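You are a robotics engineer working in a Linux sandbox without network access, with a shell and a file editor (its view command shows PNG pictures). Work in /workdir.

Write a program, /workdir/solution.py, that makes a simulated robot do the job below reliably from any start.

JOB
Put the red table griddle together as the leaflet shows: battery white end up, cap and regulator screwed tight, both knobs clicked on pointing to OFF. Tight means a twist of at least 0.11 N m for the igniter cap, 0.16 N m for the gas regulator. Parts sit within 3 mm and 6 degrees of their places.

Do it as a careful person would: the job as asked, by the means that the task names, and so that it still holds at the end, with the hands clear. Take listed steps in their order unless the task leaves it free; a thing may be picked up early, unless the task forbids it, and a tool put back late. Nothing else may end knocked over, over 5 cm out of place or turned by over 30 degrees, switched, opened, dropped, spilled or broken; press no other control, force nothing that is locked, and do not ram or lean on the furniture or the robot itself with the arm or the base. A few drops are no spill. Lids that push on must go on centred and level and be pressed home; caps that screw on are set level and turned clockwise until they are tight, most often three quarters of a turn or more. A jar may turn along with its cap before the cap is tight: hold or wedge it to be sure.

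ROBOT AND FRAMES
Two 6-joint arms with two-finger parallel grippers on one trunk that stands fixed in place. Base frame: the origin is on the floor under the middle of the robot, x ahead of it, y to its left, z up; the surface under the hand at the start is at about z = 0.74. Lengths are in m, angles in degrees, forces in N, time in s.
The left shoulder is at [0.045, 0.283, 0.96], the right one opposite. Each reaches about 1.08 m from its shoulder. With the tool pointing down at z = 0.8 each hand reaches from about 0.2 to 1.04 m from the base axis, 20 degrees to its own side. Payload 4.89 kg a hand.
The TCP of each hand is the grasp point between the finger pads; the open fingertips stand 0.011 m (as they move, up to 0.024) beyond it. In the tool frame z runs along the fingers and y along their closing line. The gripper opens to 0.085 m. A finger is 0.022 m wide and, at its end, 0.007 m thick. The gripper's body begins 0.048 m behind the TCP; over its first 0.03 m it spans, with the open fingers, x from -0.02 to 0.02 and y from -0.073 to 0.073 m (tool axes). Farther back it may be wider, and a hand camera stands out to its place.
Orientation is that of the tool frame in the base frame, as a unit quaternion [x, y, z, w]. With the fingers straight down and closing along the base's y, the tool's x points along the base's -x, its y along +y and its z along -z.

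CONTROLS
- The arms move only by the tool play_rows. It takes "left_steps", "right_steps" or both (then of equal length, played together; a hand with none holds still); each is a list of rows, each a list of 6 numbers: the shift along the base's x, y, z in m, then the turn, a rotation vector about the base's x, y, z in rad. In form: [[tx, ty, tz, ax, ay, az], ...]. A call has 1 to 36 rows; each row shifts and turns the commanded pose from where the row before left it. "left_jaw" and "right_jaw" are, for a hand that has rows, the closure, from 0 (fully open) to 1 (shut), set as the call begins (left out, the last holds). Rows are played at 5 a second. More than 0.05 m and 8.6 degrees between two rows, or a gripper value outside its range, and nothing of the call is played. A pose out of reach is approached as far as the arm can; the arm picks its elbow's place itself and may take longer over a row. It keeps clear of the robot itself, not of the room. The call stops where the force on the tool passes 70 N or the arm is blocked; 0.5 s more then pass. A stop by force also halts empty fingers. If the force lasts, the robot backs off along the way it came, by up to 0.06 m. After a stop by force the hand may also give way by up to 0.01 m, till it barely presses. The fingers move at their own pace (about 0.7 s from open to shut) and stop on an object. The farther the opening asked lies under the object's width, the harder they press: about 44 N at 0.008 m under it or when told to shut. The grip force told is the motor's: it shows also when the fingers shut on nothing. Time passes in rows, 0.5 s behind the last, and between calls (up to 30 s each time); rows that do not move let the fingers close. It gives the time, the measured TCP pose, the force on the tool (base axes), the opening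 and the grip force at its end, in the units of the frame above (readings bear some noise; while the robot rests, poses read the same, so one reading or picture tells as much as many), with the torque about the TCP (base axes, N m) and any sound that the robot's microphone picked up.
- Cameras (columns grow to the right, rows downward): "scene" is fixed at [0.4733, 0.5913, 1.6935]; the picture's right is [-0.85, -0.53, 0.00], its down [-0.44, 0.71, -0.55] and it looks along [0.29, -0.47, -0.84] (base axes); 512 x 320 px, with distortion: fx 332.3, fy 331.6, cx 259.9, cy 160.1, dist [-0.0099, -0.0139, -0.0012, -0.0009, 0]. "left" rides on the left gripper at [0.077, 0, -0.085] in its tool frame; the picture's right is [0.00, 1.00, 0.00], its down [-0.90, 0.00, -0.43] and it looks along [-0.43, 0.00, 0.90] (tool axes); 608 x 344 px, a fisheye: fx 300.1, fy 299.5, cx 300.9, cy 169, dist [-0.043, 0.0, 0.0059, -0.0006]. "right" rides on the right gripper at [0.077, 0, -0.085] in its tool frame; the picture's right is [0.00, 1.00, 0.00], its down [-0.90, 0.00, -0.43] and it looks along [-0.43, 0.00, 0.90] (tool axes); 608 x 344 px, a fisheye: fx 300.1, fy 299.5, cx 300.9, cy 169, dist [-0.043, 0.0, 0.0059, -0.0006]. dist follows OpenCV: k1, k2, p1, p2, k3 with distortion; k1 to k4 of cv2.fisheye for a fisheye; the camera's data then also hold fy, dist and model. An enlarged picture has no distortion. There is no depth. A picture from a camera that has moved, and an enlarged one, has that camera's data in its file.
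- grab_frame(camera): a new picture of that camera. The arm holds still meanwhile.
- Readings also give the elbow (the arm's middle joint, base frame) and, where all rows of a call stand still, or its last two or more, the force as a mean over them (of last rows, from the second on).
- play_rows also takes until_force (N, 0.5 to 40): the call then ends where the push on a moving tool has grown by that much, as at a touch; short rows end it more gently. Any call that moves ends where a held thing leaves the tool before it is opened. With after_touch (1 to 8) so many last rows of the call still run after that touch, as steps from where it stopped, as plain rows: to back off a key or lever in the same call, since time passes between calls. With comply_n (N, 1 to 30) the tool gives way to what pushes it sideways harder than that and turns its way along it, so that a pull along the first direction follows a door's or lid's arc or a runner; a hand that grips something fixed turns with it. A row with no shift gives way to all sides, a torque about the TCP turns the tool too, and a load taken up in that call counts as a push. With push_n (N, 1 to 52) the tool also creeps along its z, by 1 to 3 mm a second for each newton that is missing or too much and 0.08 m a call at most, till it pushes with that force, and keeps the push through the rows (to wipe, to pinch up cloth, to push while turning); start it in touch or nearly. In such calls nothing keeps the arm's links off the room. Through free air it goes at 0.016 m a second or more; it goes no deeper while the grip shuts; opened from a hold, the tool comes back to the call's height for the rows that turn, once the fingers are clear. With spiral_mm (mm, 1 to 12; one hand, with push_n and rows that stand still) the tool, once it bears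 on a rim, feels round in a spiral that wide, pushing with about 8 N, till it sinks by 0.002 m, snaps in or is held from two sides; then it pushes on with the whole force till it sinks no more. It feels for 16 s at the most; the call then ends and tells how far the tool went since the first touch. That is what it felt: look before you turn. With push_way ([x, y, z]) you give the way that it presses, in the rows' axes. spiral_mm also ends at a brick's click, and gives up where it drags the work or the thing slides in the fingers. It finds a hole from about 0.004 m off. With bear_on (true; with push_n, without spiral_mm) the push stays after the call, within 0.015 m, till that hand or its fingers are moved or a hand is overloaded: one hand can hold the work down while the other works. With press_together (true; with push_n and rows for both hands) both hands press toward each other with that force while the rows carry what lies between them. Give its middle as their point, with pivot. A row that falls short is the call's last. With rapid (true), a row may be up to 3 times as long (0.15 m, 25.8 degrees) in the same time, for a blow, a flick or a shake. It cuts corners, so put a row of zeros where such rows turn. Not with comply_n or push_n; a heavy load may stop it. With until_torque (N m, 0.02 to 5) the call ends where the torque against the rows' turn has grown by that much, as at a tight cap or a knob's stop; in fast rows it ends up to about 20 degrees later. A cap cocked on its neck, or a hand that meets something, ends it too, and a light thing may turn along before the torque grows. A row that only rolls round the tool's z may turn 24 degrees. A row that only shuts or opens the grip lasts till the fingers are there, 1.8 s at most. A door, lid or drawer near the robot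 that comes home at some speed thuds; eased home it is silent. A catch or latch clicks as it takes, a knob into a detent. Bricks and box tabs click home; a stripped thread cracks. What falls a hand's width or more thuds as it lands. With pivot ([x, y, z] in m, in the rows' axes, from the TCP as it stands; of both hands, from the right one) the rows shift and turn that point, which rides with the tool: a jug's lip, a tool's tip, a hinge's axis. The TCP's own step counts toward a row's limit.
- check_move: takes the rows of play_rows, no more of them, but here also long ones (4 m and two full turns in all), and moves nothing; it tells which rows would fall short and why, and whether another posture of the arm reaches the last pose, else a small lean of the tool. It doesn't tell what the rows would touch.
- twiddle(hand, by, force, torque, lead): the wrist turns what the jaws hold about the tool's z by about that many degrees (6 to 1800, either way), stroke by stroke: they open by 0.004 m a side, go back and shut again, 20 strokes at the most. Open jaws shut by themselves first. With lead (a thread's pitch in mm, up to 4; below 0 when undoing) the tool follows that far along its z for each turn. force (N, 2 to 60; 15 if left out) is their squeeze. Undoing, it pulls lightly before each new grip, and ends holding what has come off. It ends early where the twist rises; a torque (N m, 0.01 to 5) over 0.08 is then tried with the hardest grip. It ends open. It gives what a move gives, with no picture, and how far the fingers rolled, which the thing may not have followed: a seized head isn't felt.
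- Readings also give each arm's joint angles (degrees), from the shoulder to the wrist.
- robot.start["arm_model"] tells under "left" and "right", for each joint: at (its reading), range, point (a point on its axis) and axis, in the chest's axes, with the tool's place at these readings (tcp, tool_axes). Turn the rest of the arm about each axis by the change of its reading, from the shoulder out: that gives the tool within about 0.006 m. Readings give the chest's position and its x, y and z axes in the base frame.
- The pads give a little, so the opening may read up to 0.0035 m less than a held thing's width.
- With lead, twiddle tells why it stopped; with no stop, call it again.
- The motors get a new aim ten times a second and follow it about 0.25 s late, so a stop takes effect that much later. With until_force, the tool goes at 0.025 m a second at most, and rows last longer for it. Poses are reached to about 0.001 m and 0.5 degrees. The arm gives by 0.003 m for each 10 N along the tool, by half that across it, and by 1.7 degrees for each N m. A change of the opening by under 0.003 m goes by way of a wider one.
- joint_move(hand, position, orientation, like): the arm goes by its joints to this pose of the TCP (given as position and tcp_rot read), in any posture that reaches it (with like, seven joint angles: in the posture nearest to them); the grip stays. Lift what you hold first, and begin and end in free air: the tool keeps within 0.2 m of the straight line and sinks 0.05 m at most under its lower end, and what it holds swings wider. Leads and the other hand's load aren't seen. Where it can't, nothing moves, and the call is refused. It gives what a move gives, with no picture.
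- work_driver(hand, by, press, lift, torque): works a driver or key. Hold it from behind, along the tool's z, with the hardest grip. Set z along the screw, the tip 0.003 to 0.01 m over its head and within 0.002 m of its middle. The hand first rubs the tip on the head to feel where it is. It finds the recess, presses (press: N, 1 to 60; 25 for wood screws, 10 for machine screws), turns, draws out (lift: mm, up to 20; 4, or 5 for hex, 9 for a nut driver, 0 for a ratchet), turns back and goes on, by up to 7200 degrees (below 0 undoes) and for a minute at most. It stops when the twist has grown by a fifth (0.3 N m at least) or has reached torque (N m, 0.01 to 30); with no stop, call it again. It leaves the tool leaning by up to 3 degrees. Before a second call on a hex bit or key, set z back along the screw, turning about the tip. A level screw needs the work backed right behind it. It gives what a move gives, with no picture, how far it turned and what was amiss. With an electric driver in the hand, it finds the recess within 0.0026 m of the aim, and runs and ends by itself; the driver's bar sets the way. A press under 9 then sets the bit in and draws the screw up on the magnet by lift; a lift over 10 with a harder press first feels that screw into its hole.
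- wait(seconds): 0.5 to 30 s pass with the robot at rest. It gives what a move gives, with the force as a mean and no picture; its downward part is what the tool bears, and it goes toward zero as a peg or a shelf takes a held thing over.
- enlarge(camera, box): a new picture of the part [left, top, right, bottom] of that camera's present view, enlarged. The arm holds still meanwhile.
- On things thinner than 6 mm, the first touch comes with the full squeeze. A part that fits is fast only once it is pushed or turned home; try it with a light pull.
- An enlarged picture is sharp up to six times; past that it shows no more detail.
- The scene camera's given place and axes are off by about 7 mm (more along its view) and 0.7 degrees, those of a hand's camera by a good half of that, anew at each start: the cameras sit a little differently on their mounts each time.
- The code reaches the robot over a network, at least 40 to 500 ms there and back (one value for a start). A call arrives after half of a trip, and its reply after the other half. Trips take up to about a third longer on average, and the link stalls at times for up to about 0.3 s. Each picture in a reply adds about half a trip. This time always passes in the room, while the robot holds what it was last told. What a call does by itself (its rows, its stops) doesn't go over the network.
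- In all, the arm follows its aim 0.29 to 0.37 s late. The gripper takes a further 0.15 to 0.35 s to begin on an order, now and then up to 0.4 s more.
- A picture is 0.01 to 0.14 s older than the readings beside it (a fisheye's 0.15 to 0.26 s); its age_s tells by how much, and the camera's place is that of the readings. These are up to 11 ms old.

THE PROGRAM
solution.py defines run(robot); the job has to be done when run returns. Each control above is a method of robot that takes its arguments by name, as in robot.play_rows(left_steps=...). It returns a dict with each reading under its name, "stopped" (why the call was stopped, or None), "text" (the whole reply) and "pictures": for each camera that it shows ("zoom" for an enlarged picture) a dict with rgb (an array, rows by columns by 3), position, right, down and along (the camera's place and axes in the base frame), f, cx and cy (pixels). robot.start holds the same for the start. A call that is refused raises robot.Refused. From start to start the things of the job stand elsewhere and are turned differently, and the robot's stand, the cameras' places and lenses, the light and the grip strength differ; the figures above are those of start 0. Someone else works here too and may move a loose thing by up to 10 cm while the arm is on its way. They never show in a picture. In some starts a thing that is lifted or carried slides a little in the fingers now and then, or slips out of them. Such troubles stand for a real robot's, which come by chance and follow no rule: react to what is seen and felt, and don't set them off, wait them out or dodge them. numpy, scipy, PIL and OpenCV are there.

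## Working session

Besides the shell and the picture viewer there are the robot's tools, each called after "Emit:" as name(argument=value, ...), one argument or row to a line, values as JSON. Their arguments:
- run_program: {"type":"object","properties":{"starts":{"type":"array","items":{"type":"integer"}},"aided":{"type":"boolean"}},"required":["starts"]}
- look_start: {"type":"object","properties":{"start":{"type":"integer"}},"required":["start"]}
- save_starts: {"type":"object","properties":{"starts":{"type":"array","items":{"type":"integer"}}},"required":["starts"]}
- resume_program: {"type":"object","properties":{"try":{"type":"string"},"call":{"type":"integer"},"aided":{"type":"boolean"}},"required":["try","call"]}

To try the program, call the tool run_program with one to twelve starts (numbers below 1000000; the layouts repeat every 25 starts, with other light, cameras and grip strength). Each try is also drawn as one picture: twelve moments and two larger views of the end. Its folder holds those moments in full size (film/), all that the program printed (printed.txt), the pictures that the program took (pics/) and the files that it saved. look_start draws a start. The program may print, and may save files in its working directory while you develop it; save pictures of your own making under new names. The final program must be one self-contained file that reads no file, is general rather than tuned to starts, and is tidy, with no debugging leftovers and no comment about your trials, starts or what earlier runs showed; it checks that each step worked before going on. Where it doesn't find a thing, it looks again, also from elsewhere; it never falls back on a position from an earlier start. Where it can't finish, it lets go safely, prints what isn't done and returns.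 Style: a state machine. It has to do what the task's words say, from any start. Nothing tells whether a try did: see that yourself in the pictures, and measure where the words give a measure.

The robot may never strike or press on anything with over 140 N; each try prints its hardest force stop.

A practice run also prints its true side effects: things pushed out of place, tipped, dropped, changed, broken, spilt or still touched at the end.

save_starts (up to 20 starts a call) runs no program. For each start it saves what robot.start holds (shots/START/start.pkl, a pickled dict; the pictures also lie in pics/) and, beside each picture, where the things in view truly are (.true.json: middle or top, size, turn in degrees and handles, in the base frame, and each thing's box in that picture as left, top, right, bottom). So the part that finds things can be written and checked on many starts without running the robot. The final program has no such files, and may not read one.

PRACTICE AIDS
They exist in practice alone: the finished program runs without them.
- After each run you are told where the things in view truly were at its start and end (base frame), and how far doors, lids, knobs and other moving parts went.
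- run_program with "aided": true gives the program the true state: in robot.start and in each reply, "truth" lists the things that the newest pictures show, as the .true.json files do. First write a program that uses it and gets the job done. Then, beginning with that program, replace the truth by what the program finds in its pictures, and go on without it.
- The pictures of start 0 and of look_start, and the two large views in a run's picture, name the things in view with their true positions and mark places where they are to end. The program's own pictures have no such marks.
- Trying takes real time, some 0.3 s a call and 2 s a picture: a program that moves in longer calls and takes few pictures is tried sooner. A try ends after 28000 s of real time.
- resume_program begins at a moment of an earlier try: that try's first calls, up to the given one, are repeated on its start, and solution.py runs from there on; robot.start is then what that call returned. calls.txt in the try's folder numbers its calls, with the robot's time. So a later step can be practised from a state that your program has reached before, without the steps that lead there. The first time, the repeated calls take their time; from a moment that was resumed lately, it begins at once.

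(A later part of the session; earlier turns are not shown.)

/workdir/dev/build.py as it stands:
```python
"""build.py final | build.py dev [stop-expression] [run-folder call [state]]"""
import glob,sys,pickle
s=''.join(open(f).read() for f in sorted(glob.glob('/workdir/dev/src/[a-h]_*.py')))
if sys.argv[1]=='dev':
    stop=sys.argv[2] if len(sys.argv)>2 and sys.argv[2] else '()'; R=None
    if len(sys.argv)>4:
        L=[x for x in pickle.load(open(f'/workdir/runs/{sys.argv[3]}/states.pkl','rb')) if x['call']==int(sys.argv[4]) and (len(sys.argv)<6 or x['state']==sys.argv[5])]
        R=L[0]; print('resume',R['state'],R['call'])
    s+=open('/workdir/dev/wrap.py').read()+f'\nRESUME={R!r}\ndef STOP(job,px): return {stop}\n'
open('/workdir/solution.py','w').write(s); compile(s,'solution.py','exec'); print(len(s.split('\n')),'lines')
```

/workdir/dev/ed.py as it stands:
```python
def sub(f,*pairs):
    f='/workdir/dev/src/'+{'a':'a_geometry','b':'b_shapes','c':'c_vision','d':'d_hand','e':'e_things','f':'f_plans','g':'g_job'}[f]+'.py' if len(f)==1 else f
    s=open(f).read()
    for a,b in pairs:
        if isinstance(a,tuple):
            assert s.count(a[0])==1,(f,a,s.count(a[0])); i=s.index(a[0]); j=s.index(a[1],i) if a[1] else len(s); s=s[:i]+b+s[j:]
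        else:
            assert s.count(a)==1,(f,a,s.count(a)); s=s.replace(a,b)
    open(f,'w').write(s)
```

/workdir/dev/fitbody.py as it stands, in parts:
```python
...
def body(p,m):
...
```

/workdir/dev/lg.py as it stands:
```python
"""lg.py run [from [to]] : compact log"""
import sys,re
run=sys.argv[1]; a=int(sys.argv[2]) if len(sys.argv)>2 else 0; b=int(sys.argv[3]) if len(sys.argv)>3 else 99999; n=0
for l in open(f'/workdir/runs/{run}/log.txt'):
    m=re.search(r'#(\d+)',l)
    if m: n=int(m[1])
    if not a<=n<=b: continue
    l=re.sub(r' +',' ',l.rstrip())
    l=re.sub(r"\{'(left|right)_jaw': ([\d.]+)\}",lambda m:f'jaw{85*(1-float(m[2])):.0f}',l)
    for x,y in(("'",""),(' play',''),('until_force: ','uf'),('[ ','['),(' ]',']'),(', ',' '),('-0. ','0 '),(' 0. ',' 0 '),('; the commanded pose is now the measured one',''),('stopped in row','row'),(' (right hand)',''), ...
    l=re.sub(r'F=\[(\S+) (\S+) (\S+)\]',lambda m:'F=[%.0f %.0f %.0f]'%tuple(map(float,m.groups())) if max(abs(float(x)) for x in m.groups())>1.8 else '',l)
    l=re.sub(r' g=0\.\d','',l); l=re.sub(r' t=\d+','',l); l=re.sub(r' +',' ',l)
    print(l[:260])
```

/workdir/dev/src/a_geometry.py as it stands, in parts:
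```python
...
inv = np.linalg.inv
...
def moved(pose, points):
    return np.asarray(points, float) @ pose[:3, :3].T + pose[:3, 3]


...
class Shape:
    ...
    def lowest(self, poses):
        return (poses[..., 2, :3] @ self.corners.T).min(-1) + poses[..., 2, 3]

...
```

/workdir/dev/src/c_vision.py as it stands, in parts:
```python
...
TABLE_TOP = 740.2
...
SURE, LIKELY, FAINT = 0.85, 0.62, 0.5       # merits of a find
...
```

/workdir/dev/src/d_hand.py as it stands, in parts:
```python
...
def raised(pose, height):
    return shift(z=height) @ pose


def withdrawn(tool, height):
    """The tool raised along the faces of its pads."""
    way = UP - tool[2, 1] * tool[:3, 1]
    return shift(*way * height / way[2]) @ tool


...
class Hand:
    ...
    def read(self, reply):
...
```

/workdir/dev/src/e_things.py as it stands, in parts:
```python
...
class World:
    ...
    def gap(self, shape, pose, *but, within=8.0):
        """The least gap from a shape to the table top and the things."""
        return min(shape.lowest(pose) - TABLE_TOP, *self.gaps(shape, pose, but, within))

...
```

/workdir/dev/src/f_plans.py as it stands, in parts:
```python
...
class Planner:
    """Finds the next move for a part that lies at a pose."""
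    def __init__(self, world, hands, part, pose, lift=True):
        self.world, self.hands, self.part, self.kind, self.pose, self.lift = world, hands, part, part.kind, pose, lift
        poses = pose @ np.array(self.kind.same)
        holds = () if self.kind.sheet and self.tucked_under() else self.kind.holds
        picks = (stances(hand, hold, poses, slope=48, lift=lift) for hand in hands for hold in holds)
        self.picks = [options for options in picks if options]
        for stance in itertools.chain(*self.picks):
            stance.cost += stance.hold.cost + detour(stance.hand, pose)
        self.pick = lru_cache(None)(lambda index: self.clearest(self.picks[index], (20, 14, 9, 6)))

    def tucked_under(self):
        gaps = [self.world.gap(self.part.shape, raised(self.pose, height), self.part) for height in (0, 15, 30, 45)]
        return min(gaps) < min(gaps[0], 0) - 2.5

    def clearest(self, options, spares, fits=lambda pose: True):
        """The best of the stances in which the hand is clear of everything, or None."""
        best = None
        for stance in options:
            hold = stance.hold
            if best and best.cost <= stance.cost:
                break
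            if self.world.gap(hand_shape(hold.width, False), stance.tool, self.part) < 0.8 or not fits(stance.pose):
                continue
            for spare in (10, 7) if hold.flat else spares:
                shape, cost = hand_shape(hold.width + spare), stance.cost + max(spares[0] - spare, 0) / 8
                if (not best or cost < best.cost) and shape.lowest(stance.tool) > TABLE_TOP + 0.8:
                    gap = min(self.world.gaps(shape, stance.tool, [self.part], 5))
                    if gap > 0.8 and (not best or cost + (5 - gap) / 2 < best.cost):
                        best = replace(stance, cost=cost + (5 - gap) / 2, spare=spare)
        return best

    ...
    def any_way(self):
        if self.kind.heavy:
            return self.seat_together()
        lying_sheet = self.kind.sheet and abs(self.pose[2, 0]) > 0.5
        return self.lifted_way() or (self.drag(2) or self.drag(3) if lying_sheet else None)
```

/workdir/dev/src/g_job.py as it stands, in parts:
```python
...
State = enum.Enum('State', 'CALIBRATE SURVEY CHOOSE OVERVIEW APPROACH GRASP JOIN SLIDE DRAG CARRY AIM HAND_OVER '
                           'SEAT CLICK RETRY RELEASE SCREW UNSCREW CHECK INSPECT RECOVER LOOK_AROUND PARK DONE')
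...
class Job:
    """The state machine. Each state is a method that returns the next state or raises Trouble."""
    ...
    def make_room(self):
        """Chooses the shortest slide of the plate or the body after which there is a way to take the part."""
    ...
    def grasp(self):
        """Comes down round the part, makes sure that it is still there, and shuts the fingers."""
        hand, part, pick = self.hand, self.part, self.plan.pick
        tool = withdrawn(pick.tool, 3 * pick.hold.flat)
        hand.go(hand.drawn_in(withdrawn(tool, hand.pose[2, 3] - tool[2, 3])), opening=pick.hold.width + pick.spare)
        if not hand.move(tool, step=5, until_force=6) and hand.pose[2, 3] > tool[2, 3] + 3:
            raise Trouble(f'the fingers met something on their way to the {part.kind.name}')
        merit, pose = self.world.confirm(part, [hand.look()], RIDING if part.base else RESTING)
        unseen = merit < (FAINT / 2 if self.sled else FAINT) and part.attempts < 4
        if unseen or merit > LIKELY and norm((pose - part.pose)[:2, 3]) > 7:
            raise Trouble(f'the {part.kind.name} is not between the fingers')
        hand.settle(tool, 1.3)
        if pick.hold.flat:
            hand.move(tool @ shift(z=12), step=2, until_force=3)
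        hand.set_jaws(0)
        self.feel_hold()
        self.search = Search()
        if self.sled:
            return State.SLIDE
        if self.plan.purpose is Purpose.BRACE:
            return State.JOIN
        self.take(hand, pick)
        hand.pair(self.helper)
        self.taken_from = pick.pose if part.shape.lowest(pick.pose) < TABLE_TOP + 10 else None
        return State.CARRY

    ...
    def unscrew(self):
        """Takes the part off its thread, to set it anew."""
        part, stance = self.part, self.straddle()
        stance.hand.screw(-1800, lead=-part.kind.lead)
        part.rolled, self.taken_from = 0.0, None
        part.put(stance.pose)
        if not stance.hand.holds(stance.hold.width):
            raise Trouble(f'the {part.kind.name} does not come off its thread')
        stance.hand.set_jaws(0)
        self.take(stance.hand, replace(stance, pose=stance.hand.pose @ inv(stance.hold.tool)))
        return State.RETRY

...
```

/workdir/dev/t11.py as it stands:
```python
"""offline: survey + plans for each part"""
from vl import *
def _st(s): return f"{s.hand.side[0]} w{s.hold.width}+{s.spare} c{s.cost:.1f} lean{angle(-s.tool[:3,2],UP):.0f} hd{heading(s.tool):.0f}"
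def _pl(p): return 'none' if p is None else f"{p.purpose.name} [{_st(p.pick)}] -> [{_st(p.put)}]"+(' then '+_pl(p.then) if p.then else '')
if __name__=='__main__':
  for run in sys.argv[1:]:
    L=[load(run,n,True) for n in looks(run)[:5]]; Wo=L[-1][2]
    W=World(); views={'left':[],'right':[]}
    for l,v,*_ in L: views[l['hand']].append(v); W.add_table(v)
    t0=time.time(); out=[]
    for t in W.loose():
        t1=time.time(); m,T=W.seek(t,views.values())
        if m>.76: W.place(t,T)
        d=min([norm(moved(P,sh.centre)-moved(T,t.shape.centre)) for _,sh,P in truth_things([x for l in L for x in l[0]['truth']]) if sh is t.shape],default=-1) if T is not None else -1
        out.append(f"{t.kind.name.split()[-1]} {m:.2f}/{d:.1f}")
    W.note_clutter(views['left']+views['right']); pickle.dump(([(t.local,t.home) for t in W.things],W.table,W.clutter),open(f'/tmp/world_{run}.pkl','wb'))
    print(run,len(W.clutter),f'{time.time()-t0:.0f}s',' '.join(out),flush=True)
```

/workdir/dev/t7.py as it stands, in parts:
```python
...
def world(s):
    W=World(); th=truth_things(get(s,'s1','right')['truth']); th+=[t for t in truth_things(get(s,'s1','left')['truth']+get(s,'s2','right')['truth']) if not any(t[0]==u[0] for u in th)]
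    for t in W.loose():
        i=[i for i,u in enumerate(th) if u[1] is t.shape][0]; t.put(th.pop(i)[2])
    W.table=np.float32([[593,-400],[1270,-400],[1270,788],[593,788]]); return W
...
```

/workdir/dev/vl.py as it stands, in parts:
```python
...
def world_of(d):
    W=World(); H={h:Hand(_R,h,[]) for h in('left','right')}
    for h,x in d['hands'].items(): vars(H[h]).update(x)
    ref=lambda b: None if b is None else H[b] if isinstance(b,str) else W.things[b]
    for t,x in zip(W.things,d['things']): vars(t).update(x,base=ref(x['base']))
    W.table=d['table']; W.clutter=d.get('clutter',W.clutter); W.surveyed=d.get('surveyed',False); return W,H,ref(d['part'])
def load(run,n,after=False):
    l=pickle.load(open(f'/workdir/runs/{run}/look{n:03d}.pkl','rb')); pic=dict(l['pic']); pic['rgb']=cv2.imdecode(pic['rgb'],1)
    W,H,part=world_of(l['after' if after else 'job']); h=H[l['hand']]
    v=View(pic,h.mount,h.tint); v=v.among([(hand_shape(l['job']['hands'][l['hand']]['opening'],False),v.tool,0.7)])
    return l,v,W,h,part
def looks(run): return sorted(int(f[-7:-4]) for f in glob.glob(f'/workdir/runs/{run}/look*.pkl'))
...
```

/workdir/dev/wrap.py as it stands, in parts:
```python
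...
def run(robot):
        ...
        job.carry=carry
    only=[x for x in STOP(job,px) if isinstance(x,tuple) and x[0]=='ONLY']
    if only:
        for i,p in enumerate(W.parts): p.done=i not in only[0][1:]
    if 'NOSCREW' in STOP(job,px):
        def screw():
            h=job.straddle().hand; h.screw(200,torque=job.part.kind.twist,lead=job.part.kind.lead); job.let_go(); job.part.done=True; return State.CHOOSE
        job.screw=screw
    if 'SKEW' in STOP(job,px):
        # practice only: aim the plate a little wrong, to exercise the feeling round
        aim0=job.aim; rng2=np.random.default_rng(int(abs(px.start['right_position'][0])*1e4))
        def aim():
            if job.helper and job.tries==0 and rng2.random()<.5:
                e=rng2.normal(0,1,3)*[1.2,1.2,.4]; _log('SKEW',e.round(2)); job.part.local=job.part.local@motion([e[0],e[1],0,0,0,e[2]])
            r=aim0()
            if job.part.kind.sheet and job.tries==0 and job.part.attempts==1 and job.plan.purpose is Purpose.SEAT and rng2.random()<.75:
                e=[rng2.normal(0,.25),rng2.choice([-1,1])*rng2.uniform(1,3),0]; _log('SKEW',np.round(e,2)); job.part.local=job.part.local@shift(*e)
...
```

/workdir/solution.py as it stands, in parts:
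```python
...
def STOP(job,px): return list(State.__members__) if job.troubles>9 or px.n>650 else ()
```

```bash
cd /workdir/dev; grep -n "" ../runs/033_start127/log.txt | sed -n '/OVERVIEW/,$p' | cut -d: -f2- | grep -v "play n=" | cut -c1-210 | head -90
```

```text
OVERVIEW #259 cooking plate 
   #262 look l
   #264 look l
      confirm body m=0.86 d=[-0.9 -0.  -0.3  0.   0.  -0.1] at [808.  84. 740.] 0.2s
      confirm burner tube m=0.84 d=[ 0.7  0.5 -0.   0.2 -0.3 -0.3] at [807. 144. 774.] 0.2s
      confirm burner tube m=0.85 d=[ 0.5  0.6 -0.2 -0.  -0.4  0.1] at [810.  24. 773.] 0.2s
      confirm long guard m=0.95 d=[ 0.2  0.2 -0.  -0.   1.7 -0. ] at [903. 121. 774.] 0.2s
      confirm short guard m=0.93 d=[-0.   0.2 -0.  -0.  -0.7 -0.1] at [811. -62. 774.] 0.2s
      confirm short guard m=0.78 d=[ 0.   0.4 -0.  -0.  -2.7  0. ] at [804. 229. 774.] 0.2s
      confirm drip cup m=0.85 d=[ 0.2 -0.7  0.2  0.3  0.4 -0.1] at [928. -16. 765.] 0.1s
APPROACH #264 cooking plate 
   #267 look r
      confirm cooking plate m=0.75 d=[-2.4  0.8 -0.1  0.   0.   0.7] at [729. 463. 740.] 0.2s
      plan BRACE [r w3.6+20 c5.9 lean45 hd-2 at[709. 327. 786.]] -> [r w3.6+9 c4.4 lean45 hd1 at[794. -53. 854.]] then SEAT [l w3.6+20 c0.2 lean0 hd-2 at[738. 599. 785.]] -> [l w3.6+9 c1.4 lean0 hd1 at[804. 220
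APPROACH #267 cooking plate 
      plan BRACE [r w3.6+20 c5.4 lean45 hd-2 at[709. 328. 786.]] -> [r w3.6+9 c4.4 lean45 hd1 at[794. -53. 854.]] then SEAT [l w3.6+20 c0.7 lean0 hd-2 at[734. 600. 785.]] -> [l w3.6+9 c1.4 lean0 hd1 at[804. 220
GRASP #267 cooking plate 
   #270 look r
      confirm cooking plate m=0.48 d=[ 3.6 -0.3 -0.3  0.   0.  -0.2] at [733. 463. 740.] 0.3s
!!! TROUBLE the cooking plate is not between the fingers
RECOVER #270 cooking plate 
LOOK_AROUND #272 cooking plate 
   #275 look l
   #277 look l
   #279 look l
      confirm cooking plate m=0.86 d=[ 2.2 -0.3  0.1 -0.   0.   0.1] at [732. 463. 740.] 0.2s
      confirm guard block m=0.83 d=[ 1.9  0.9  0.1  0.  -0.   0.2] at [969. 375. 740.] 0.5s
CHOOSE #279 cooking plate 
OVERVIEW #279 cooking plate 
   #281 look l
   #283 look l
      confirm body m=0.84 d=[ 0.1 -0.9 -0.3 -0.   0.  -0. ] at [808.  83. 740.] 0.5s
      confirm burner tube m=0.85 d=[ 0.6  0.6 -0.8  0.1  0.1 -0.3] at [807. 143. 773.] 0.1s
      confirm burner tube m=0.84 d=[ 0.4  0.3 -0.5 -0.1 -0.5  0. ] at [810.  23. 773.] 0.2s
      confirm long guard m=0.94 d=[ 0.1  0.3  0.   0.   1.8 -0.1] at [903. 120. 774.] 0.2s
      confirm short guard m=0.91 d=[-0.   0.  -0.  -0.  -1.  -0.1] at [811. -63. 774.] 0.1s
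      confirm short guard m=0.80 d=[ 0.1  0.4 -0.  -0.  -2.3  0. ] at [804. 228. 774.] 0.2s
      confirm drip cup m=0.86 d=[ 0.5 -1.2 -0.1  0.  -0.1  0. ] at [929. -18. 764.] 0.2s
APPROACH #283 cooking plate 
   #286 look r
      confirm cooking plate m=0.80 d=[-4.7  0.2 -0.1 -0.   0.  -0. ] at [727. 463. 740.] 0.2s
      plan BRACE [r w3.6+20 c5.9 lean45 hd-2 at[711. 327. 786.]] -> [r w3.6+9 c4.4 lean45 hd1 at[794. -54. 853.]] then SEAT [l w3.6+20 c0.2 lean0 hd-2 at[736. 599. 785.]] -> [l w3.6+9 c1.4 lean0 hd1 at[804. 219
APPROACH #286 cooking plate 
      plan BRACE [r w3.6+20 c5.4 lean45 hd-2 at[706. 328. 786.]] -> [r w3.6+9 c4.4 lean45 hd1 at[794. -54. 853.]] then SEAT [l w3.6+20 c0.7 lean0 hd-2 at[731. 600. 785.]] -> [l w3.6+9 c1.4 lean0 hd1 at[804. 219
GRASP #286 cooking plate 
   #289 look r
      confirm cooking plate m=0.45 d=[ 0.4  0.   0.   0.  -0.  -0.2] at [727. 463. 740.] 0.2s
!!! TROUBLE the cooking plate is not between the fingers
RECOVER #289 cooking plate 
LOOK_AROUND #291 cooking plate 
   #294 look l
   #296 look l
   #298 look l
      confirm cooking plate m=0.86 d=[ 5.1 -0.8 -0.2 -0.  -0.  -0. ] at [732. 462. 740.] 0.2s
      confirm guard block m=0.97 d=[-1.3 -0.1 -0.2  0.   0.  -0.2] at [968. 375. 740.] 0.2s
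CHOOSE #298 cooking plate 
OVERVIEW #298 cooking plate 
   #300 look l
   #302 look l
      confirm body m=0.85 d=[-0.3  0.4  0.1 -0.  -0.   0. ] at [807.  83. 740.] 0.2s
      confirm burner tube m=0.83 d=[ 0.7  0.3  0.6  0.1 -0.1 -0.3] at [807. 143. 774.] 0.1s
      confirm burner tube m=0.83 d=[ 0.4  0.7  0.4 -0.2 -0.2  0. ] at [809.  24. 774.] 0.1s
      confirm long guard m=0.96 d=[ 0.2  0.2  0.  -0.   1.7  0. ] at [902. 121. 774.] 0.1s
      confirm short guard m=0.92 d=[-0.2  0.4  0.  -0.  -0.2 -0. ] at [811. -63. 774.] 0.1s
      confirm short guard m=0.78 d=[ 0.   0.1 -0.   0.  -3.1 -0. ] at [804. 229. 774.] 0.1s
      confirm drip cup m=0.87 d=[-0.3 -0.9  0.5 -0.4  0.7  0.1] at [928. -17. 765.] 0.1s
APPROACH #302 cooking plate 
   #305 look r
      confirm cooking plate m=0.84 d=[-2.9  0.8 -0.1  0.   0.   0. ] at [729. 463. 740.] 0.2s
      plan BRACE [r w3.6+20 c5.9 lean45 hd-2 at[711. 327. 785.]] -> [r w3.6+9 c4.4 lean45 hd1 at[794. -54. 854.]] then SEAT [l w3.6+20 c0.2 lean0 hd-2 at[736. 599. 785.]] -> [l w3.6+9 c1.4 lean0 hd1 at[804. 219
APPROACH #305 cooking plate 
      plan BRACE [r w3.6+20 c5.4 lean45 hd-2 at[708. 328. 785.]] -> [r w3.6+9 c4.4 lean45 hd1 at[794. -54. 854.]] then SEAT [l w3.6+20 c0.7 lean0 hd-2 at[733. 600. 785.]] -> [l w3.6+9 c1.4 lean0 hd1 at[804. 219
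GRASP #305 cooking plate 
   #308 look r
      confirm cooking plate m=0.51 d=[ 3.1  0.2  0.1 -0.  -0.  -0.1] at [732. 463. 740.] 0.2s
JOIN #310 cooking plate 
   #312 look l
   #314 look l
      confirm cooking plate m=0.98 d=[ 3.3 -1.1 -0.3 -0.   0.  -0.1] at [732. 462. 739.] 0.1s
GRASP #314 cooking plate 
   #317 look l
      confirm cooking plate m=0.95 d=[ 0.1 -0.1  0.   0.  -0.   0. ] at [733. 462. 739.] 0.1s
CARRY #319 cooking plate 
AIM #320 cooking plate 
   #321 look l
   #322 look r
SEAT #322 cooking plate 
RELEASE #326 cooking plate 
CHECK #332 cooking plate 
   #334 look l
```

```bash
cd /workdir/dev; python lg.py 033_start136 64 135 | cut -c1-230 | grep -v "confirm \(body\|guard block\|battery holder\|knob\|gas\|drip\|cooking\)" | head -120
```

```text
 #64 r n=13 jaw60 p=[793. -269.4 847.5] w=60.6
 #65 look r
 confirm igniter cap m=0.96 d=[-0.1 -0.1 0 0. 0 0.2] at [793. -271. 740.] 0.1s
 plan SEAT [r w28+20 c0.0 lean0 hd14 at[793. -271. 768.]] -> [r w28+9 c0.0 lean0 hd14 at[693. 193. 820.]] 0.3s
APPROACH #65 igniter cap
 plan SEAT [r w28+20 c0.0 lean0 hd14 at[793. -271. 768.]] -> [r w28+9 c0.0 lean0 hd14 at[693. 193. 820.]] 0.0s
GRASP #65 igniter cap
 #66 r n=1 jaw48 p=[792.3 -269. 847.4] w=48.5
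 #67 r n=16 {uf6} p=[791.7 -269. 769.] w=48.5
 #68 look r
 confirm igniter cap m=0.97 d=[-0.6 0.2 0.1 0 0 -0.2] at [793. -271. 740.] 0.1s
 #69 r n=1 jaw0 p=[791.8 -269. 769.2] w=27.9 g=44.5
CARRY #69 igniter cap
 #70 r n=24 p=[730.5 22. 863.7] F=[-1 -2 -0] w=0.0 g=35.3 [row 19: the held thing left the tool]
!!! TROUBLE the right hand fell short: row 19: the held thing left the tool
RECOVER #70 igniter cap
 #71 r n=1 jaw10 p=[729.7 20.5 863.5] w=10.1
 #72 r n=2 p=[729.6 20.6 887.8] w=10.1
LOOK_AROUND #72 igniter cap
 #73 r n=16 jaw85 p=[704.3 59.2 901.2] w=85.7
 #74 look r
 #75 r n=15 jaw85 p=[771.2 41.6 901.4] w=85.7
 #76 look r
 #77 r n=15 jaw85 p=[743.6 -21.8 901.2] w=85.7
 #78 look r
 hunt igniter cap m=0.57 at [753. -76. 750.] up [0 0 1.] 1.4s
 huntT igniter cap m=0.59 at [753. -76. 750.] up [0 0 1.] 7.2s
 huntT igniter cap m=0.59 at [753. -76. 750.] up [0 0 1.] 4.9s
 huntT igniter cap m=0.58 at [753. -76. 750.] up [0 0 1.] 4.7s
LOOK_AROUND #78 igniter cap
 #79 r n=8 jaw85 p=[725.7 -112. 901.1] w=85.7
 #80 look r
 #81 r n=15 jaw85 p=[793.4 -93.7 901.2] w=85.7
 #82 look r
 #83 r n=15 jaw85 p=[763.6 -30.6 901.1] w=85.7
 #84 look r
 hunt igniter cap m=0.94 at [752. -76. 750.] up [0. 0 1.] 1.1s
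CHOOSE #84 igniter cap
APPROACH #84 igniter cap
 #85 r n=6 jaw60 p=[751.2 -83. 847.6] w=60.6
 #86 look r
 confirm igniter cap m=0.94 d=[0.2 0.5 0.1 0 0 -0.2] at [752. -75. 740.] 0.1s
 plan SEAT [r w28+20 c3.2 lean23 hd86 at[752. -84. 770.]] -> [r w28+9 c1.5 lean23 hd14 at[686. 192. 823.]] 1.3s
APPROACH #86 igniter cap
 plan SEAT [r w28+20 c3.8 lean23 hd90 at[752. -84. 770.]] -> [r w28+9 c1.5 lean23 hd14 at[686. 192. 823.]] 1.0s
GRASP #86 igniter cap
 #87 r n=1 jaw48 p=[751.6 -83.3 847.2] w=48.4
 #88 r n=16 {uf6} p=[751.4 -82.1 812.7] w=48.4 ["row 10: the force on the tool changed by as much as was asked; the commanded pose now lies on the rows line as far along as "]
!!! TROUBLE the fingers met something on their way to the igniter cap
RECOVER #88 igniter cap
 #89 r n=1 jaw59 p=[751.4 -82.1 812.8] w=58.4
 #90 r n=4 p=[750.6 -81.5 870.3] w=58.4
LOOK_AROUND #90 igniter cap
 #91 r n=4 jaw85 p=[763.1 -30.6 901.1] w=85.2
 #92 look r
 #93 r n=15 jaw85 p=[792. -94.5 900.7] w=85.2
 #94 look r
 #95 r n=15 jaw85 p=[725.6 -110.8 900.2] w=85.2
 #96 look r
 confirm igniter cap m=0.92 d=[-0.1 -0.5 0.1 0 0 0.] at [752. -76. 740.] 0.2s
CHOOSE #96 igniter cap
APPROACH #96 igniter cap
 #97 r n=33 jaw60 p=[750.8 -82.6 848.] w=60.2
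 #98 look r
 confirm igniter cap m=0.94 d=[0.2 0.3 0.1 0 0 -0.3] at [752. -76. 740.] 0.1s
 plan SEAT [r w28+20 c3.7 lean23 hd88 at[752. -84. 770.]] -> [r w28+9 c1.5 lean23 hd14 at[685. 191. 823.]] 1.3s
APPROACH #98 igniter cap
 plan SEAT [r w28+20 c3.6 lean23 hd87 at[752. -84. 770.]] -> [r w28+9 c1.5 lean23 hd14 at[685. 191. 823.]] 1.0s
GRASP #98 igniter cap
 #99 r n=1 jaw48 p=[750.8 -82.8 848.1] w=48.3
 #100 r n=16 {uf6} p=[752.2 -82.9 811.6] F=[-0 -1 2] w=48.3 ["row 11: the force on the tool changed by as much as was asked; the commanded pose now lies on the rows line as far along as "]
!!! TROUBLE the fingers met something on their way to the igniter cap
RECOVER #100 igniter cap
 #101 r n=1 jaw59 p=[752.2 -82.9 811.7] w=58.5
 #102 r n=4 p=[751.4 -82.8 870.6] w=58.5
LOOK_AROUND #102 igniter cap
 #103 r n=4 jaw85 p=[743.5 -29.8 900.7] w=85.0
 #104 look r
 #105 r n=15 jaw85 p=[796. -74.9 899.4] w=85.0
 #106 look r
 #107 r n=15 jaw85 p=[743.7 -118.4 901.6] w=85.0
 #108 look r
 confirm igniter cap m=0.92 d=[-0.2 -0.5 0 0. 0 -0.1] at [752. -76. 740.] 0.2s
CHOOSE #108 igniter cap
APPROACH #108 igniter cap
 #109 r n=28 jaw60 p=[751.7 -78.9 846.8] w=60.5
 #110 look r
 confirm igniter cap m=0.95 d=[-0.3 -0.1 0 0. 0 -0.] at [752. -76. 740.] 0.1s
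 plan SEAT [r w28+20 c3.9 lean15 hd76 at[751. -81. 770.]] -> [r w28+9 c1.0 lean15 hd14 at[689. 192. 823.]] 1.3s
APPROACH #110 igniter cap
 plan SEAT [r w28+20 c3.4 lean15 hd78 at[751. -81. 770.]] -> [r w28+9 c1.0 lean15 hd14 at[689. 192. 823.]] 0.8s
GRASP #110 igniter cap
 #111 r n=1 jaw48 p=[750.5 -80.8 846.2] w=48.7
 #112 r n=15 {uf6} p=[750.8 -78.7 771.6] w=48.7
 #113 look r
 confirm igniter cap m=0.60 d=[0.6 0.5 0 0 0 -0.3] at [753. -76. 741.] 0.2s
 #114 r n=1 jaw0 p=[750.8 -79. 771.7] w=27.3 g=44.3
CARRY #114 igniter cap
 #115 r n=17 p=[743.2 -48.2 865.9] w=0.0 g=34.4 [row 9: the held thing left the tool]
!!! TROUBLE the right hand fell short: row 9: the held thing left the tool
RECOVER #115 igniter cap
 #116 r n=1 jaw10 p=[743.6 -49.2 866.1] w=9.9
 #117 r n=2 p=[744.3 -49.3 891.4] w=9.9
LOOK_AROUND #117 igniter cap
 #118 r n=8 jaw85 p=[717.7 -7.3 900.4] w=85.4
 #119 look r
 #120 r n=15 jaw85 p=[785.6 -25.7 899.8] w=85.4
 #121 look r
 #122 r n=15 jaw85 p=[756.2 -87.3 901.3] w=85.4
 #123 look r
 hunt igniter cap m=0.53 at [752. -78. 750.] up [0 0 1.] 1.2s
 huntT igniter cap m=0.80 at [752. -75. 757.] up [0.03 0.49 -0.87] 5.3s
 huntT igniter cap m=0.78 at [752. -75. 757.] up [-0.45 -0.18 -0.87] 4.8s
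CHOOSE #123 igniter cap
APPROACH #123 igniter cap
 plan none 1.9s
APPROACH #123 body slide body
 #124 r n=12 p=[537.1 -560.8 1040.6] w=85.4
 #125 l n=14 jaw60 p=[736.4 82.3 884.1] w=60.6
 #126 look l
```

```bash
cd /workdir/dev; cat > t29.py <<'E'
from vl import *
l,v,W,h,p=load('033_start136',110,True)
print([round(W.gap(p.shape,raised(p.pose,z),p),1) for z in (0,15,30,45,60)])
print(moved(inv(W.body.pose),p.centre))
E
python t29.py; sed -n 1,31p src/b_shapes.py; sed -n 44,72p src/b_shapes.py; python vl.py 033_start136 110 113 123 033_start127 267 270 289
```

```text
[np.float64(0.3), np.float64(-1.8), np.float64(-1.8), np.float64(-1.6), np.float64(4.5)]
[ -69.58631892 -158.6746469     9.86304481]


# ---------------------------------------------------------------- the things
# Each frame lies at the middle of the thing's foot. The body's x points to its back, its y to its left.

def body_shape():
    solids = [
        box((-90, 90), (-139.9, 139.9), (12, 69.6), RED, bores=[box((-87, 87), (-137, 137), (15, 69.6))]),
        box((-87, 87), (-137, 137), (14, 16.3)),
        box((-70, 70), (-110, 110), (0, 12), DARK),
        box((-169.4, -90), (-139.9, 139.9), (12, 46), RED),
        box((90, 101), (-59.6, 129.6), (30, 55.3), RED, bores=[box((93.5, 97.9), (-55.7, 125.7), (34, 55.3))]),
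        box((90, 145.7), (-132.4, -71.8), (22, 37.6), bores=[box((94, 141.7), (-128.4, -75.8), (25, 37.6))]),
        rod((-133, 110), 9.9, (46, 58), DARK, bores=[rod((-133, 110), 7.4, (46, 58))]),
        rod((-133, -110), 11.4, (46, 49.8), BRASS, facets=6),
        rod((-133, -110), 4.85, (49.8, 61), BRASS, facets=16)]
    for side in (1, -1):
        solids += [
            box((-64.6, 64.6), (139.9 * side, 151 * side), (30, 55.3), RED,
                bores=[box((-60.7, 60.7), (143.5 * side, 147.9 * side), (34, 55.3))]),
            rod((-133, 43 * side), 19.3, (46, 48)),
            rod((-133, 43 * side), 2.7, (48, 59.3), BRASS, facets=12)]
        for end, pin in ((-1, (4, 2.6)), (1, (2.2, 1.3))):
            post = (72 * end, 122 * side)
            solids += [
                rod(post, 9.1, (16, 82), bores=[rod(post, 4.8, (66, 82))]),
                box((60.8 * end, 83 * end), (46 * side, 74 * side), (16, 33.7)),
                rod((72 * end, 60 * side), pin, (33.7, 42.8), facets=12)]
    return Shape(solids, 3)


        solids.append(box((-89.8, 89.8), (134.6 * side, 138 * side), (14.3, 37.8), DARK))
        solids += [rod((72 * end, 122 * side), 4, (0, 14.3), DARK, facets=12) for end in (1, -1)]
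    return Shape(solids, 3)


ALONG_X = shift(z=9) @ turn(y=90)
BURNER_SHAPE = Shape([
    rod((0, 0), 9, (-36, 62), frame=ALONG_X),
    rod((0, 0), 9, (-62, -36), BRASS, frame=ALONG_X),
    box((-83, -61), (-12, 12), (0, 3), bores=[rod((-72, 0), 5, (0, 3))]),
    box((61, 83), (-12, 12), (0, 3), bores=[rod((72, 0), 3.5, (0, 3))])])
BATTERY_SHAPE = Shape([rod((0, 0), 7, (0, 35.5), BLUE), rod((0, 0), 7, (35.5, 48.5)), rod((0, 0), 2.6, (48.5, 50))])
HOLDER_SHAPE = Shape([box((-22, 22), (-22, 22), (0, 20), WOOD, bores=[rod((0, 0), 8.4, (6, 20))])])
CAP_SHAPE = Shape([
    rod((0, 0), 14, (-19.1, 0), ORANGE, frame=DOWN, creases=(False, True),
        bores=[rod((0, 0), 10.6, (-17, 0), frame=DOWN)]),
    rod((0, 0), 10.5, (15, 17), DARK, creases=(False, False)),
    rod((0, 0), (13.7, 13.2), (18.7, 20), ORANGE, creases=(False, False))])
REGULATOR_SHAPE = Shape([
    rod((0, 0), 11.5, (0, 17), BRASS),
    rod((0, 0), 18, (17, 35.3), creases=(True, False)),
    rod((0, 0), (17.6, 6), (35, 39.4), creases=(False, False)),
    rod((0, 0), 6, (39, 50), creases=(False, True))])
KNOB_SHAPE = Shape([
    rod((0, 0), 17.8, (0, 14), DARK, creases=(True, False)),
    rod((0, 0), (17.5, 15), (13.7, 20), DARK, creases=(False, False)),
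    box((1, 15.5), (-2, 2), (19.5, 20.5), ORANGE)])
CUP_SHAPE = Shape([tub((17.4, 20.6), (3.7, 5.4), (1.5, 39.3), SHINY,
                       bores=[tub((17.4, 20.6), (1, 2.65), (2.6, 39.3), creases=(False, True))])])
```

View /workdir/pics/v.png

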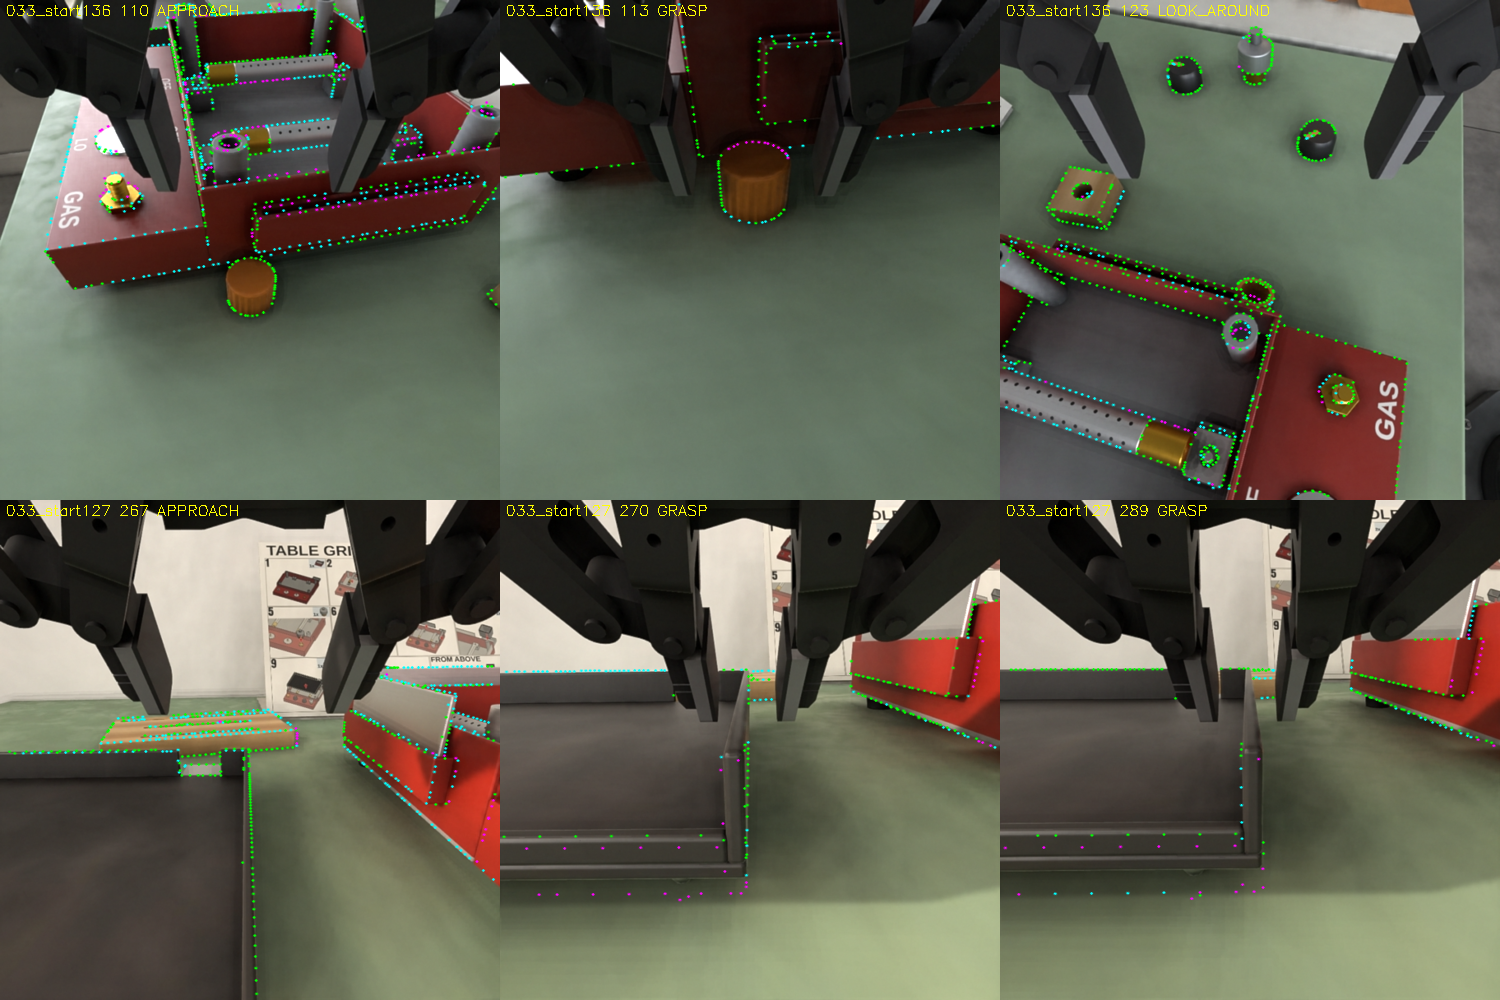

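```bash
cd /workdir/dev; cat t12.py; cat t26.py | head -30; cat t8.py | head -40; cp -r src src_v7; grep -h -A1 "look r" ../runs/0{26,27,28,32,33}_*/log.txt | grep "confirm cooking" | awk '{print $4}' | sort | head -30 | tr '\n' ' '
```

```text
"""offline: nominal plans from true places"""
from t11 import *
from t11 import _pl
from vl import _R
class R:
    Refused=RuntimeError
def job_for(s):
    run=f'016_start{s}' if s<8 else f'017_start{s+25}'
    R.start=pickle.load(open(f'/workdir/shots/{s}/start.pkl','rb')); job=Job(R); W=job.world
    Wo=load(run,looks(run)[4],True)[2]
    for t,o in zip(W.things,Wo.things):
        if t.base is None: W.place(t,o.pose)
    W.table=Wo.table; W.surveyed=True
    return job
if __name__=='__main__':
  for s in map(int,sys.argv[1:]):
    job=job_for(s); W=job.world; print('== start',s,vec(W.body.pose))
    for _ in range(20):
        if job.choose() is State.PARK: break
        part=job.part; t0=time.time()
        P=Planner(W,list(job.hands.values()),part,part.pose,lift=not job.sled)
        if job.sled:
            goals=shift(*job.way)@part.pose@np.array(part.kind.same); plan=P.move(Purpose.SLIDE,lambda hold:goals,part.kind.lean)
            print(' slide',job.sled.kind.name,job.way.round(),_pl(plan),f'{time.time()-t0:.1f}s'); job.sled.put(shift(*job.way)@job.sled.pose); continue
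        plan=P.any_way(); print(' ',part.kind.name,_pl(plan),f'{time.time()-t0:.1f}s',flush=True)
        if plan and plan.purpose is Purpose.STAGE: part.put(plan.put.pose); continue
        part.put(W.seat(part),W.body); part.done=True
"""plans for the saved guard cases"""
from vl import *
from vl import _R
from t11 import _pl
import time
def world(n):
    d=pickle.load(open(f'/tmp/gw{n}.pkl','rb')); job=Job(_R); W=job.world
    for t,(b,l,h) in zip(W.things,d['things']): t.base=None if b is None else W.things[b]; t.local=l; t.home=h
    W.table,W.clutter,W.surveyed=d['table'],d['clutter'],True
    job.part=p=W.things[d['k']]; p.put(d['T']); return job,W,p,d['ok']
if __name__=='__main__':
  for n in ([int(x) for x in sys.argv[2:]] or range(21)):
    if n%2!=int(sys.argv[1]) and len(sys.argv)<3: continue
    job,W,p,ok=world(n)
    if not ok: continue
    for k in range(5):
        t0=time.time(); plan=job.planner(p).any_way()
        print(n,k,p.centre.round(),p.pose[2,:3].round(2),(_pl(plan)[:60]+str(moved(plan.put.pose,p.shape.centre).round()) if plan else None),f'{time.time()-t0:.0f}s',flush=True)
        if plan is None: print('   room',job.make_room() and (job.sled.kind.name,job.way.round())); break
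        if plan.purpose not in(Purpose.DRAG,Purpose.STAGE): break
        p.put(plan.put.pose)
from drops import *
import os
C=pickle.load(open('drops.pkl','rb'))
ims=[]
ids=list(map(int,sys.argv[2:]))
for run in sorted({C[i]['run'][-2:] for i in ids}):
  found={}; R='017_start'+run; L=[load(R,n,True) for n in looks(R)[:5]]; W0=L[-1][2]; W0.note_clutter([x[1] for x in L]); print(run,len(W0.clutter),W0.clutter[W0.on_table(W0.clutter+[0,0,0])|(depth_in(W0.table,W0.clutter)>30)].min(0,initial=9999).round())
  for i,c in enumerate(C):
    if not c['run'].endswith(run): continue
    if i not in ids:
        if os.path.exists(f'/tmp/good{i}.pkl'): found.update(pickle.load(open(f'/tmp/good{i}.pkl','rb')))
        continue
    L=[load(c['run'],n) for n in c['looks'][-3:]]; l,_,W,h,p=load(c['run'],c['looks'][-1],True)
    W.clutter=W0.clutter
    for k,T in found.items(): W.things[k].put(T)
    views=[x[1] for x in L]; t0=time.time()
    [W.place(t,W.confirm(t,views)[1]) for t in (W.body,W.block,W.parts[-1]) if t.pose is not None and t.base is None and W.shown(views,t,t.pose)>1]; t0=time.time(); p.put(None); W.surveyed=True; m,T=W.seek(p,[views]); m0=0
    if T is None: print(i,c['name'],'none'); continue
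    ctr=moved(T,p.shape.centre); e=None if c['truth'] is None else (ctr-c['truth'][:3]).round()
    if e is not None and norm(e)<9: found[W.things.index(p)]=T; pickle.dump({W.things.index(p):T},open(f'/tmp/good{i}.pkl','wb'))
    print(i,c['name'],f'{m0:.2f} {m:.2f}',e,'up',T[2,:3].round(2),f'{time.time()-t0:.0f}s',flush=True)
    c['found']=(m,T); pickle.dump((c,dict(found)),open(f'/tmp/found{i}.pkl','wb'))
    v=views[1]; im,M=crop(v,ctr if c['truth'] is None else c['truth'][:3],max(55,p.shape.radius*1.25),168)
    for u in v.edge_points(p.shape,T)[1][::3]: cv2.circle(im,tuple(((u-M[:,2])/M[0,0]*16).astype(int)),8,(255,0,255),-1,cv2.LINE_AA,4)
    cv2.putText(im,f"{i} {m:.2f}",(3,12),0,.45,(0,255,255)); ims.append(im)
tile(ims,9,f'/workdir/pics/{sys.argv[1]}.png')
m=0.34 m=0.45 m=0.48 m=0.51 m=0.54 m=0.54 m=0.55 m=0.55 m=0.56 m=0.57 m=0.58 m=0.59 m=0.61 m=0.61 m=0.62 m=0.62 m=0.62 m=0.62 m=0.63 m=0.63 m=0.64 m=0.64 m=0.64 m=0.70 m=0.71 m=0.72 m=0.75 m=0.77 m=0.77 m=0.78 
```

```bash
cd /workdir/dev; export OMP_NUM_THREADS=1; cat > t30.py <<'E'
"""plans at every APPROACH look of a loose, displaced part"""
from vl import *
from vl import _R
from t11 import _pl
for run in sys.argv[1:]:
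    for n in looks(run):
        l=pickle.load(open(f'/workdir/runs/{run}/look{n:03d}.pkl','rb'))
        if l['state']!='APPROACH' or l['job']['sled'] is not None: continue
        W,H,p=world_of(l['after'])
        if p.pose is None or p.attempts<2 or p.base is not None or p.kind.sheet: continue
        t0=time.time(); plan=Planner(W,list(H.values()),p,p.pose).any_way()
        print(run,n,p.kind.name,_pl(plan)[:75],'T',f'{time.time()-t0:.0f}',flush=True)
E
R="$(ls ../runs | grep '^031_') 033_start136"
(timeout 280 python t12.py 0 1 2 3 4 5 6 7 8 9 10 11 > /tmp/p_old.txt 2>&1 &) ; timeout 280 python t30.py $R > /tmp/d_old.txt 2>&1; sleep 5; wc -l /tmp/p_old.txt /tmp/d_old.txt; pgrep -f t12.py
```

```text
  174 /tmp/p_old.txt
   32 /tmp/d_old.txt
  206 total
4066
4068
```

```bash
cd /workdir/dev; export OMP_NUM_THREADS=1; sleep 8; python - <<'E'
from ed import sub
sub('f',("""        holds = () if self.kind.sheet and self.tucked_under() else self.kind.holds
""","""        holds = () if lift and self.tucked_under() else self.kind.holds
"""),("""    def tucked_under(self):
        gaps = [self.world.gap(self.part.shape, raised(self.pose, height), self.part) for height in (0, 15, 30, 45)]
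        return min(gaps) < min(gaps[0], 0) - 2.5
""","""    def tucked_under(self):
        \"\"\"Whether the part would catch on something as it is lifted, and a drag or a slide may free it first.\"\"\"
        part, sheet = self.part, self.kind.sheet
        if not sheet and (part.shape.lowest(self.pose) > TABLE_TOP + 4 or part.attempts > 6):
            return False
        gaps = [self.world.gap(part.shape, raised(self.pose, height), part) for height in (0, 15, 30, 45)]
        return min(gaps) < min(gaps[0], 0) - (2.5 if sheet else 1)

    def rises_clear(self, shape, tool):
        return all(self.world.gap(shape, withdrawn(tool, height), self.part, within=1) > 0 for height in (15, 30, 45))
"""),("""                    if gap > 0.8 and (not best or cost + (5 - gap) / 2 < best.cost):
                        best = replace(stance, cost=cost + (5 - gap) / 2, spare=spare)
""","""                    cost += (5 - gap) / 2
                    if gap > 0.8 and (not best or cost < best.cost) and self.rises_clear(shape, stance.tool):
                        best = replace(stance, cost=cost, spare=spare)
"""))
sub('g',("""        unseen = merit < (FAINT / 2 if self.sled else FAINT) and part.attempts < 4
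""","""        unseen = merit < (FAINT / 2 if self.sled or part.kind.heavy else FAINT) and part.attempts < 4
"""))
E
R="$(ls ../runs | grep '^031_') 033_start136"
timeout 500 python t12.py 0 1 2 3 4 5 6 7 8 9 10 11 > /tmp/p_new.txt 2>&1 & timeout 500 python t30.py $R > /tmp/d_new.txt 2>&1; wait
diff <(sed 's/ [0-9.]*s$//' /tmp/p_old.txt) <(sed 's/ [0-9.]*s$//' /tmp/p_new.txt) | cut -c1-200; echo ----; diff <(sed 's/ T .*//' /tmp/d_old.txt) <(sed 's/ T .*//' /tmp/d_new.txt); awk '{s+=$NF} END{print s}' /tmp/d_old.txt;  awk '{s+=$NF} END{print s}' /tmp/d_new.txt
```

```text
----
28,30c28,30
< 033_start136 86 igniter cap SEAT [r w28+20 c3.8 lean23 hd90] -> [r w28+9 c1.5 lean23 hd14]
< 033_start136 98 igniter cap SEAT [r w28+20 c3.6 lean23 hd87] -> [r w28+9 c1.5 lean23 hd14]
< 033_start136 110 igniter cap SEAT [r w28+20 c3.4 lean15 hd78] -> [r w28+9 c1.0 lean15 hd14]
---
> 033_start136 86 igniter cap none
> 033_start136 98 igniter cap none
> 033_start136 110 igniter cap none
24
24
```

```bash
cd /workdir/dev; export OMP_NUM_THREADS=1; cat > t29.py <<'E'
from vl import *
from vl import _R
l=pickle.load(open('/workdir/runs/033_start136/look086.pkl','rb')); W,H,p=world_of(l['after'])
job=Job(_R); job.world=W; job.hands=H; job.part=p; print(job.make_room(),job.sled.kind.name,job.way)
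E
python t29.py; (timeout 400 python t26.py 0 > /tmp/g0.txt 2>&1 & timeout 400 python t26.py 1 > /tmp/g1.txt 2>&1; wait); cat /tmp/g0.txt /tmp/g1.txt | cut -c1-130
python - <<'E'
s=open('wrap.py').read()
s=s.replace("    if 'SKEW' in STOP","""    if 'UNDO' in STOP(job,px):
        screw0=job.screw; undone=[]
        def screw():
            r=screw0()
            if job.part in undone: return r
            undone.append(job.part); return State.UNSCREW
        job.screw=screw
    if 'SKEW' in STOP""")
open('wrap.py','w').write(s)
from ed import sub
sub('g',("stance.hand.screw(-1800, lead=-part.kind.lead)","stance.hand.screw(-1800, torque=2 * part.kind.twist, lead=-part.kind.lead)"))
E
python build.py dev "list(State.__members__) if job.troubles>4 or px.n>250 else (('ONLY',2,3,4),'UNDO')"
```

```text
True body [25.  0.  0.]
0 0 [846. 163. 782.] [0.9  0.44 0.03] PASS [l w52+20 c5.0 lean4 hd-86] -> [l w52+20.0 c0.0 lean45 [679.   0. 914.] 1s
2 0 [986. 377. 755.] [-0.88 -0.   -0.48] DRAG [l w0+20.0 c0.9 lean15 hd-0] -> [l w0+20.0 c10.7 lean43[946. 594. 742.] 2s
2 1 [946. 594. 742.] [-1.  0.  0.] STAGE [l w52+10 c5.7 lean0 hd-80] -> [l w52+10 c0.0 lean0 hd[ 715. -235.  742.] 1s
2 2 [ 715. -235.  742.] [1. 0. 0.] PASS [r w52+10 c5.4 lean0 hd-15] -> [r w52+20.0 c0.0 lean45 [700.  -6. 920.] 0s
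4 0 [968. 312. 751.] [ 0.9   0.01 -0.44] DRAG [l w0+20.0 c0.9 lean15 hd-0] -> [l w0+20.0 c3.5 lean143[981. 274. 742.] 2s
4 1 [981. 274. 742.] [-1.  0.  0.] PASS [l w52+10 c6.1 lean0 hd33] -> [l w52+20.0 c0.0 lean45 h[677.  -4. 930.] 0s
6 0 [853. 350. 757.] [ 0.88 -0.06  0.47] DRAG [l w0+20.0 c0.0 lean0 hd-0] -> [l w0+20.0 c9.6 lean152 [861. 510. 742.] 4s
6 1 [861. 510. 742.] [-1.  0.  0.] PASS [l w52+10 c8.2 lean0 hd-93] -> [l w52+20.0 c0.0 lean45 [688.   5. 921.] 0s
10 0 [932. 336. 783.] [-0.53 -0.01  0.85] SEAT [l w3+20 c7.8 lean32 hd-85] -> [l w3+9 c2.3 lean0 hd84][903. 101. 800.] 0s
12 0 [899. 289. 741.] [-1. -0. -0.] DRAG [l w0+20.0 c0.9 lean15 hd-0] -> [l w0+20.0 c6.1 lean15 [999. 279. 742.] 8s
12 1 [999. 279. 742.] [-1.  0.  0.] PASS [l w52+10 c6.4 lean0 hd-20] -> [l w52+20.0 c0.0 lean45 [724.   4. 922.] 1s
14 0 [937. 386. 772.] [-0.81  0.05  0.58] DRAG [l w0+20.0 c0.0 lean0 hd0] -> [l w0+20.0 c8.1 lean36 hd[949. 370. 762.] 1s
14 1 [949. 370. 762.] [-1.  0.  0.] PASS [l w52+10 c8.0 lean0 hd84] -> [l w52+20.0 c0.0 lean45 h[686.   3. 923.] 0s
16 0 [955. 264. 752.] [-0.91 -0.01 -0.42] None 16s
   room ('cooking plate', array([ 0., 25.,  0.]))
18 0 [933. 357. 765.] [-1.  0.  0.] PASS [l w52+10 c6.1 lean0 hd66] -> [l w52+20.0 c0.0 lean45 h[684.   2. 923.] 0s
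1 0 [812. 302. 779.] [ 0.95 -0.21 -0.22] PASS [l w52+20 c5.0 lean13 hd-50] -> [l w52+20.0 c0.0 lean47[719.  15. 920.] 1s
5 0 [1016.  248.  741.] [-1. -0.  0.] DRAG [l w0+20.0 c1.7 lean15 hd-44] -> [l w0+20.0 c3.0 lean15[964. 218. 742.] 2s
5 1 [964. 218. 742.] [-1.  0.  0.] PASS [l w52+10 c6.0 lean0 hd30] -> [l w52+20.0 c0.0 lean45 h[724.   4. 922.] 0s
9 0 [839. 260. 742.] [-1. -0. -0.] DRAG [l w0+20.0 c1.5 lean0 hd-90] -> [l w0+20.0 c4.9 lean0 h[899. 253. 742.] 6s
9 1 [899. 253. 742.] [-1.  0.  0.] PASS [l w52+7 c8.2 lean0 hd-7] -> [l w52+20.0 c0.0 lean45 hd[687.   4. 922.] 0s
11 0 [942. 431. 774.] [-0.84 -0.01  0.54] DRAG [l w0+20.0 c0.0 lean0 hd-0] -> [l w0+20.0 c8.8 lean33 h[955. 416. 761.] 2s
11 1 [955. 416. 761.] [-1.  0.  0.] PASS [l w52+10 c8.3 lean0 hd-80] -> [l w52+20.0 c0.0 lean45 [693.   7. 919.] 0s
13 0 [834. 352. 742.] [-1. -0.  0.] None 2s
   room ('cooking plate', array([-18.,  18.,   0.]))
15 0 [939. 398. 764.] [-0.96 -0.    0.26] None 3s
   room False
17 0 [895. 323. 760.] [-1.    0.04  0.04] DRAG [l w0+20.0 c0.0 lean0 hd-0] -> [l w0+20.0 c6.7 lean3 hd[793. 261. 742.] 3s
17 1 [793. 261. 742.] [-1.  0.  0.] PASS [l w52+7 c8.4 lean0 hd61] -> [l w52+20.0 c0.0 lean45 hd[700.   6. 920.] 1s
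2461 lines
```

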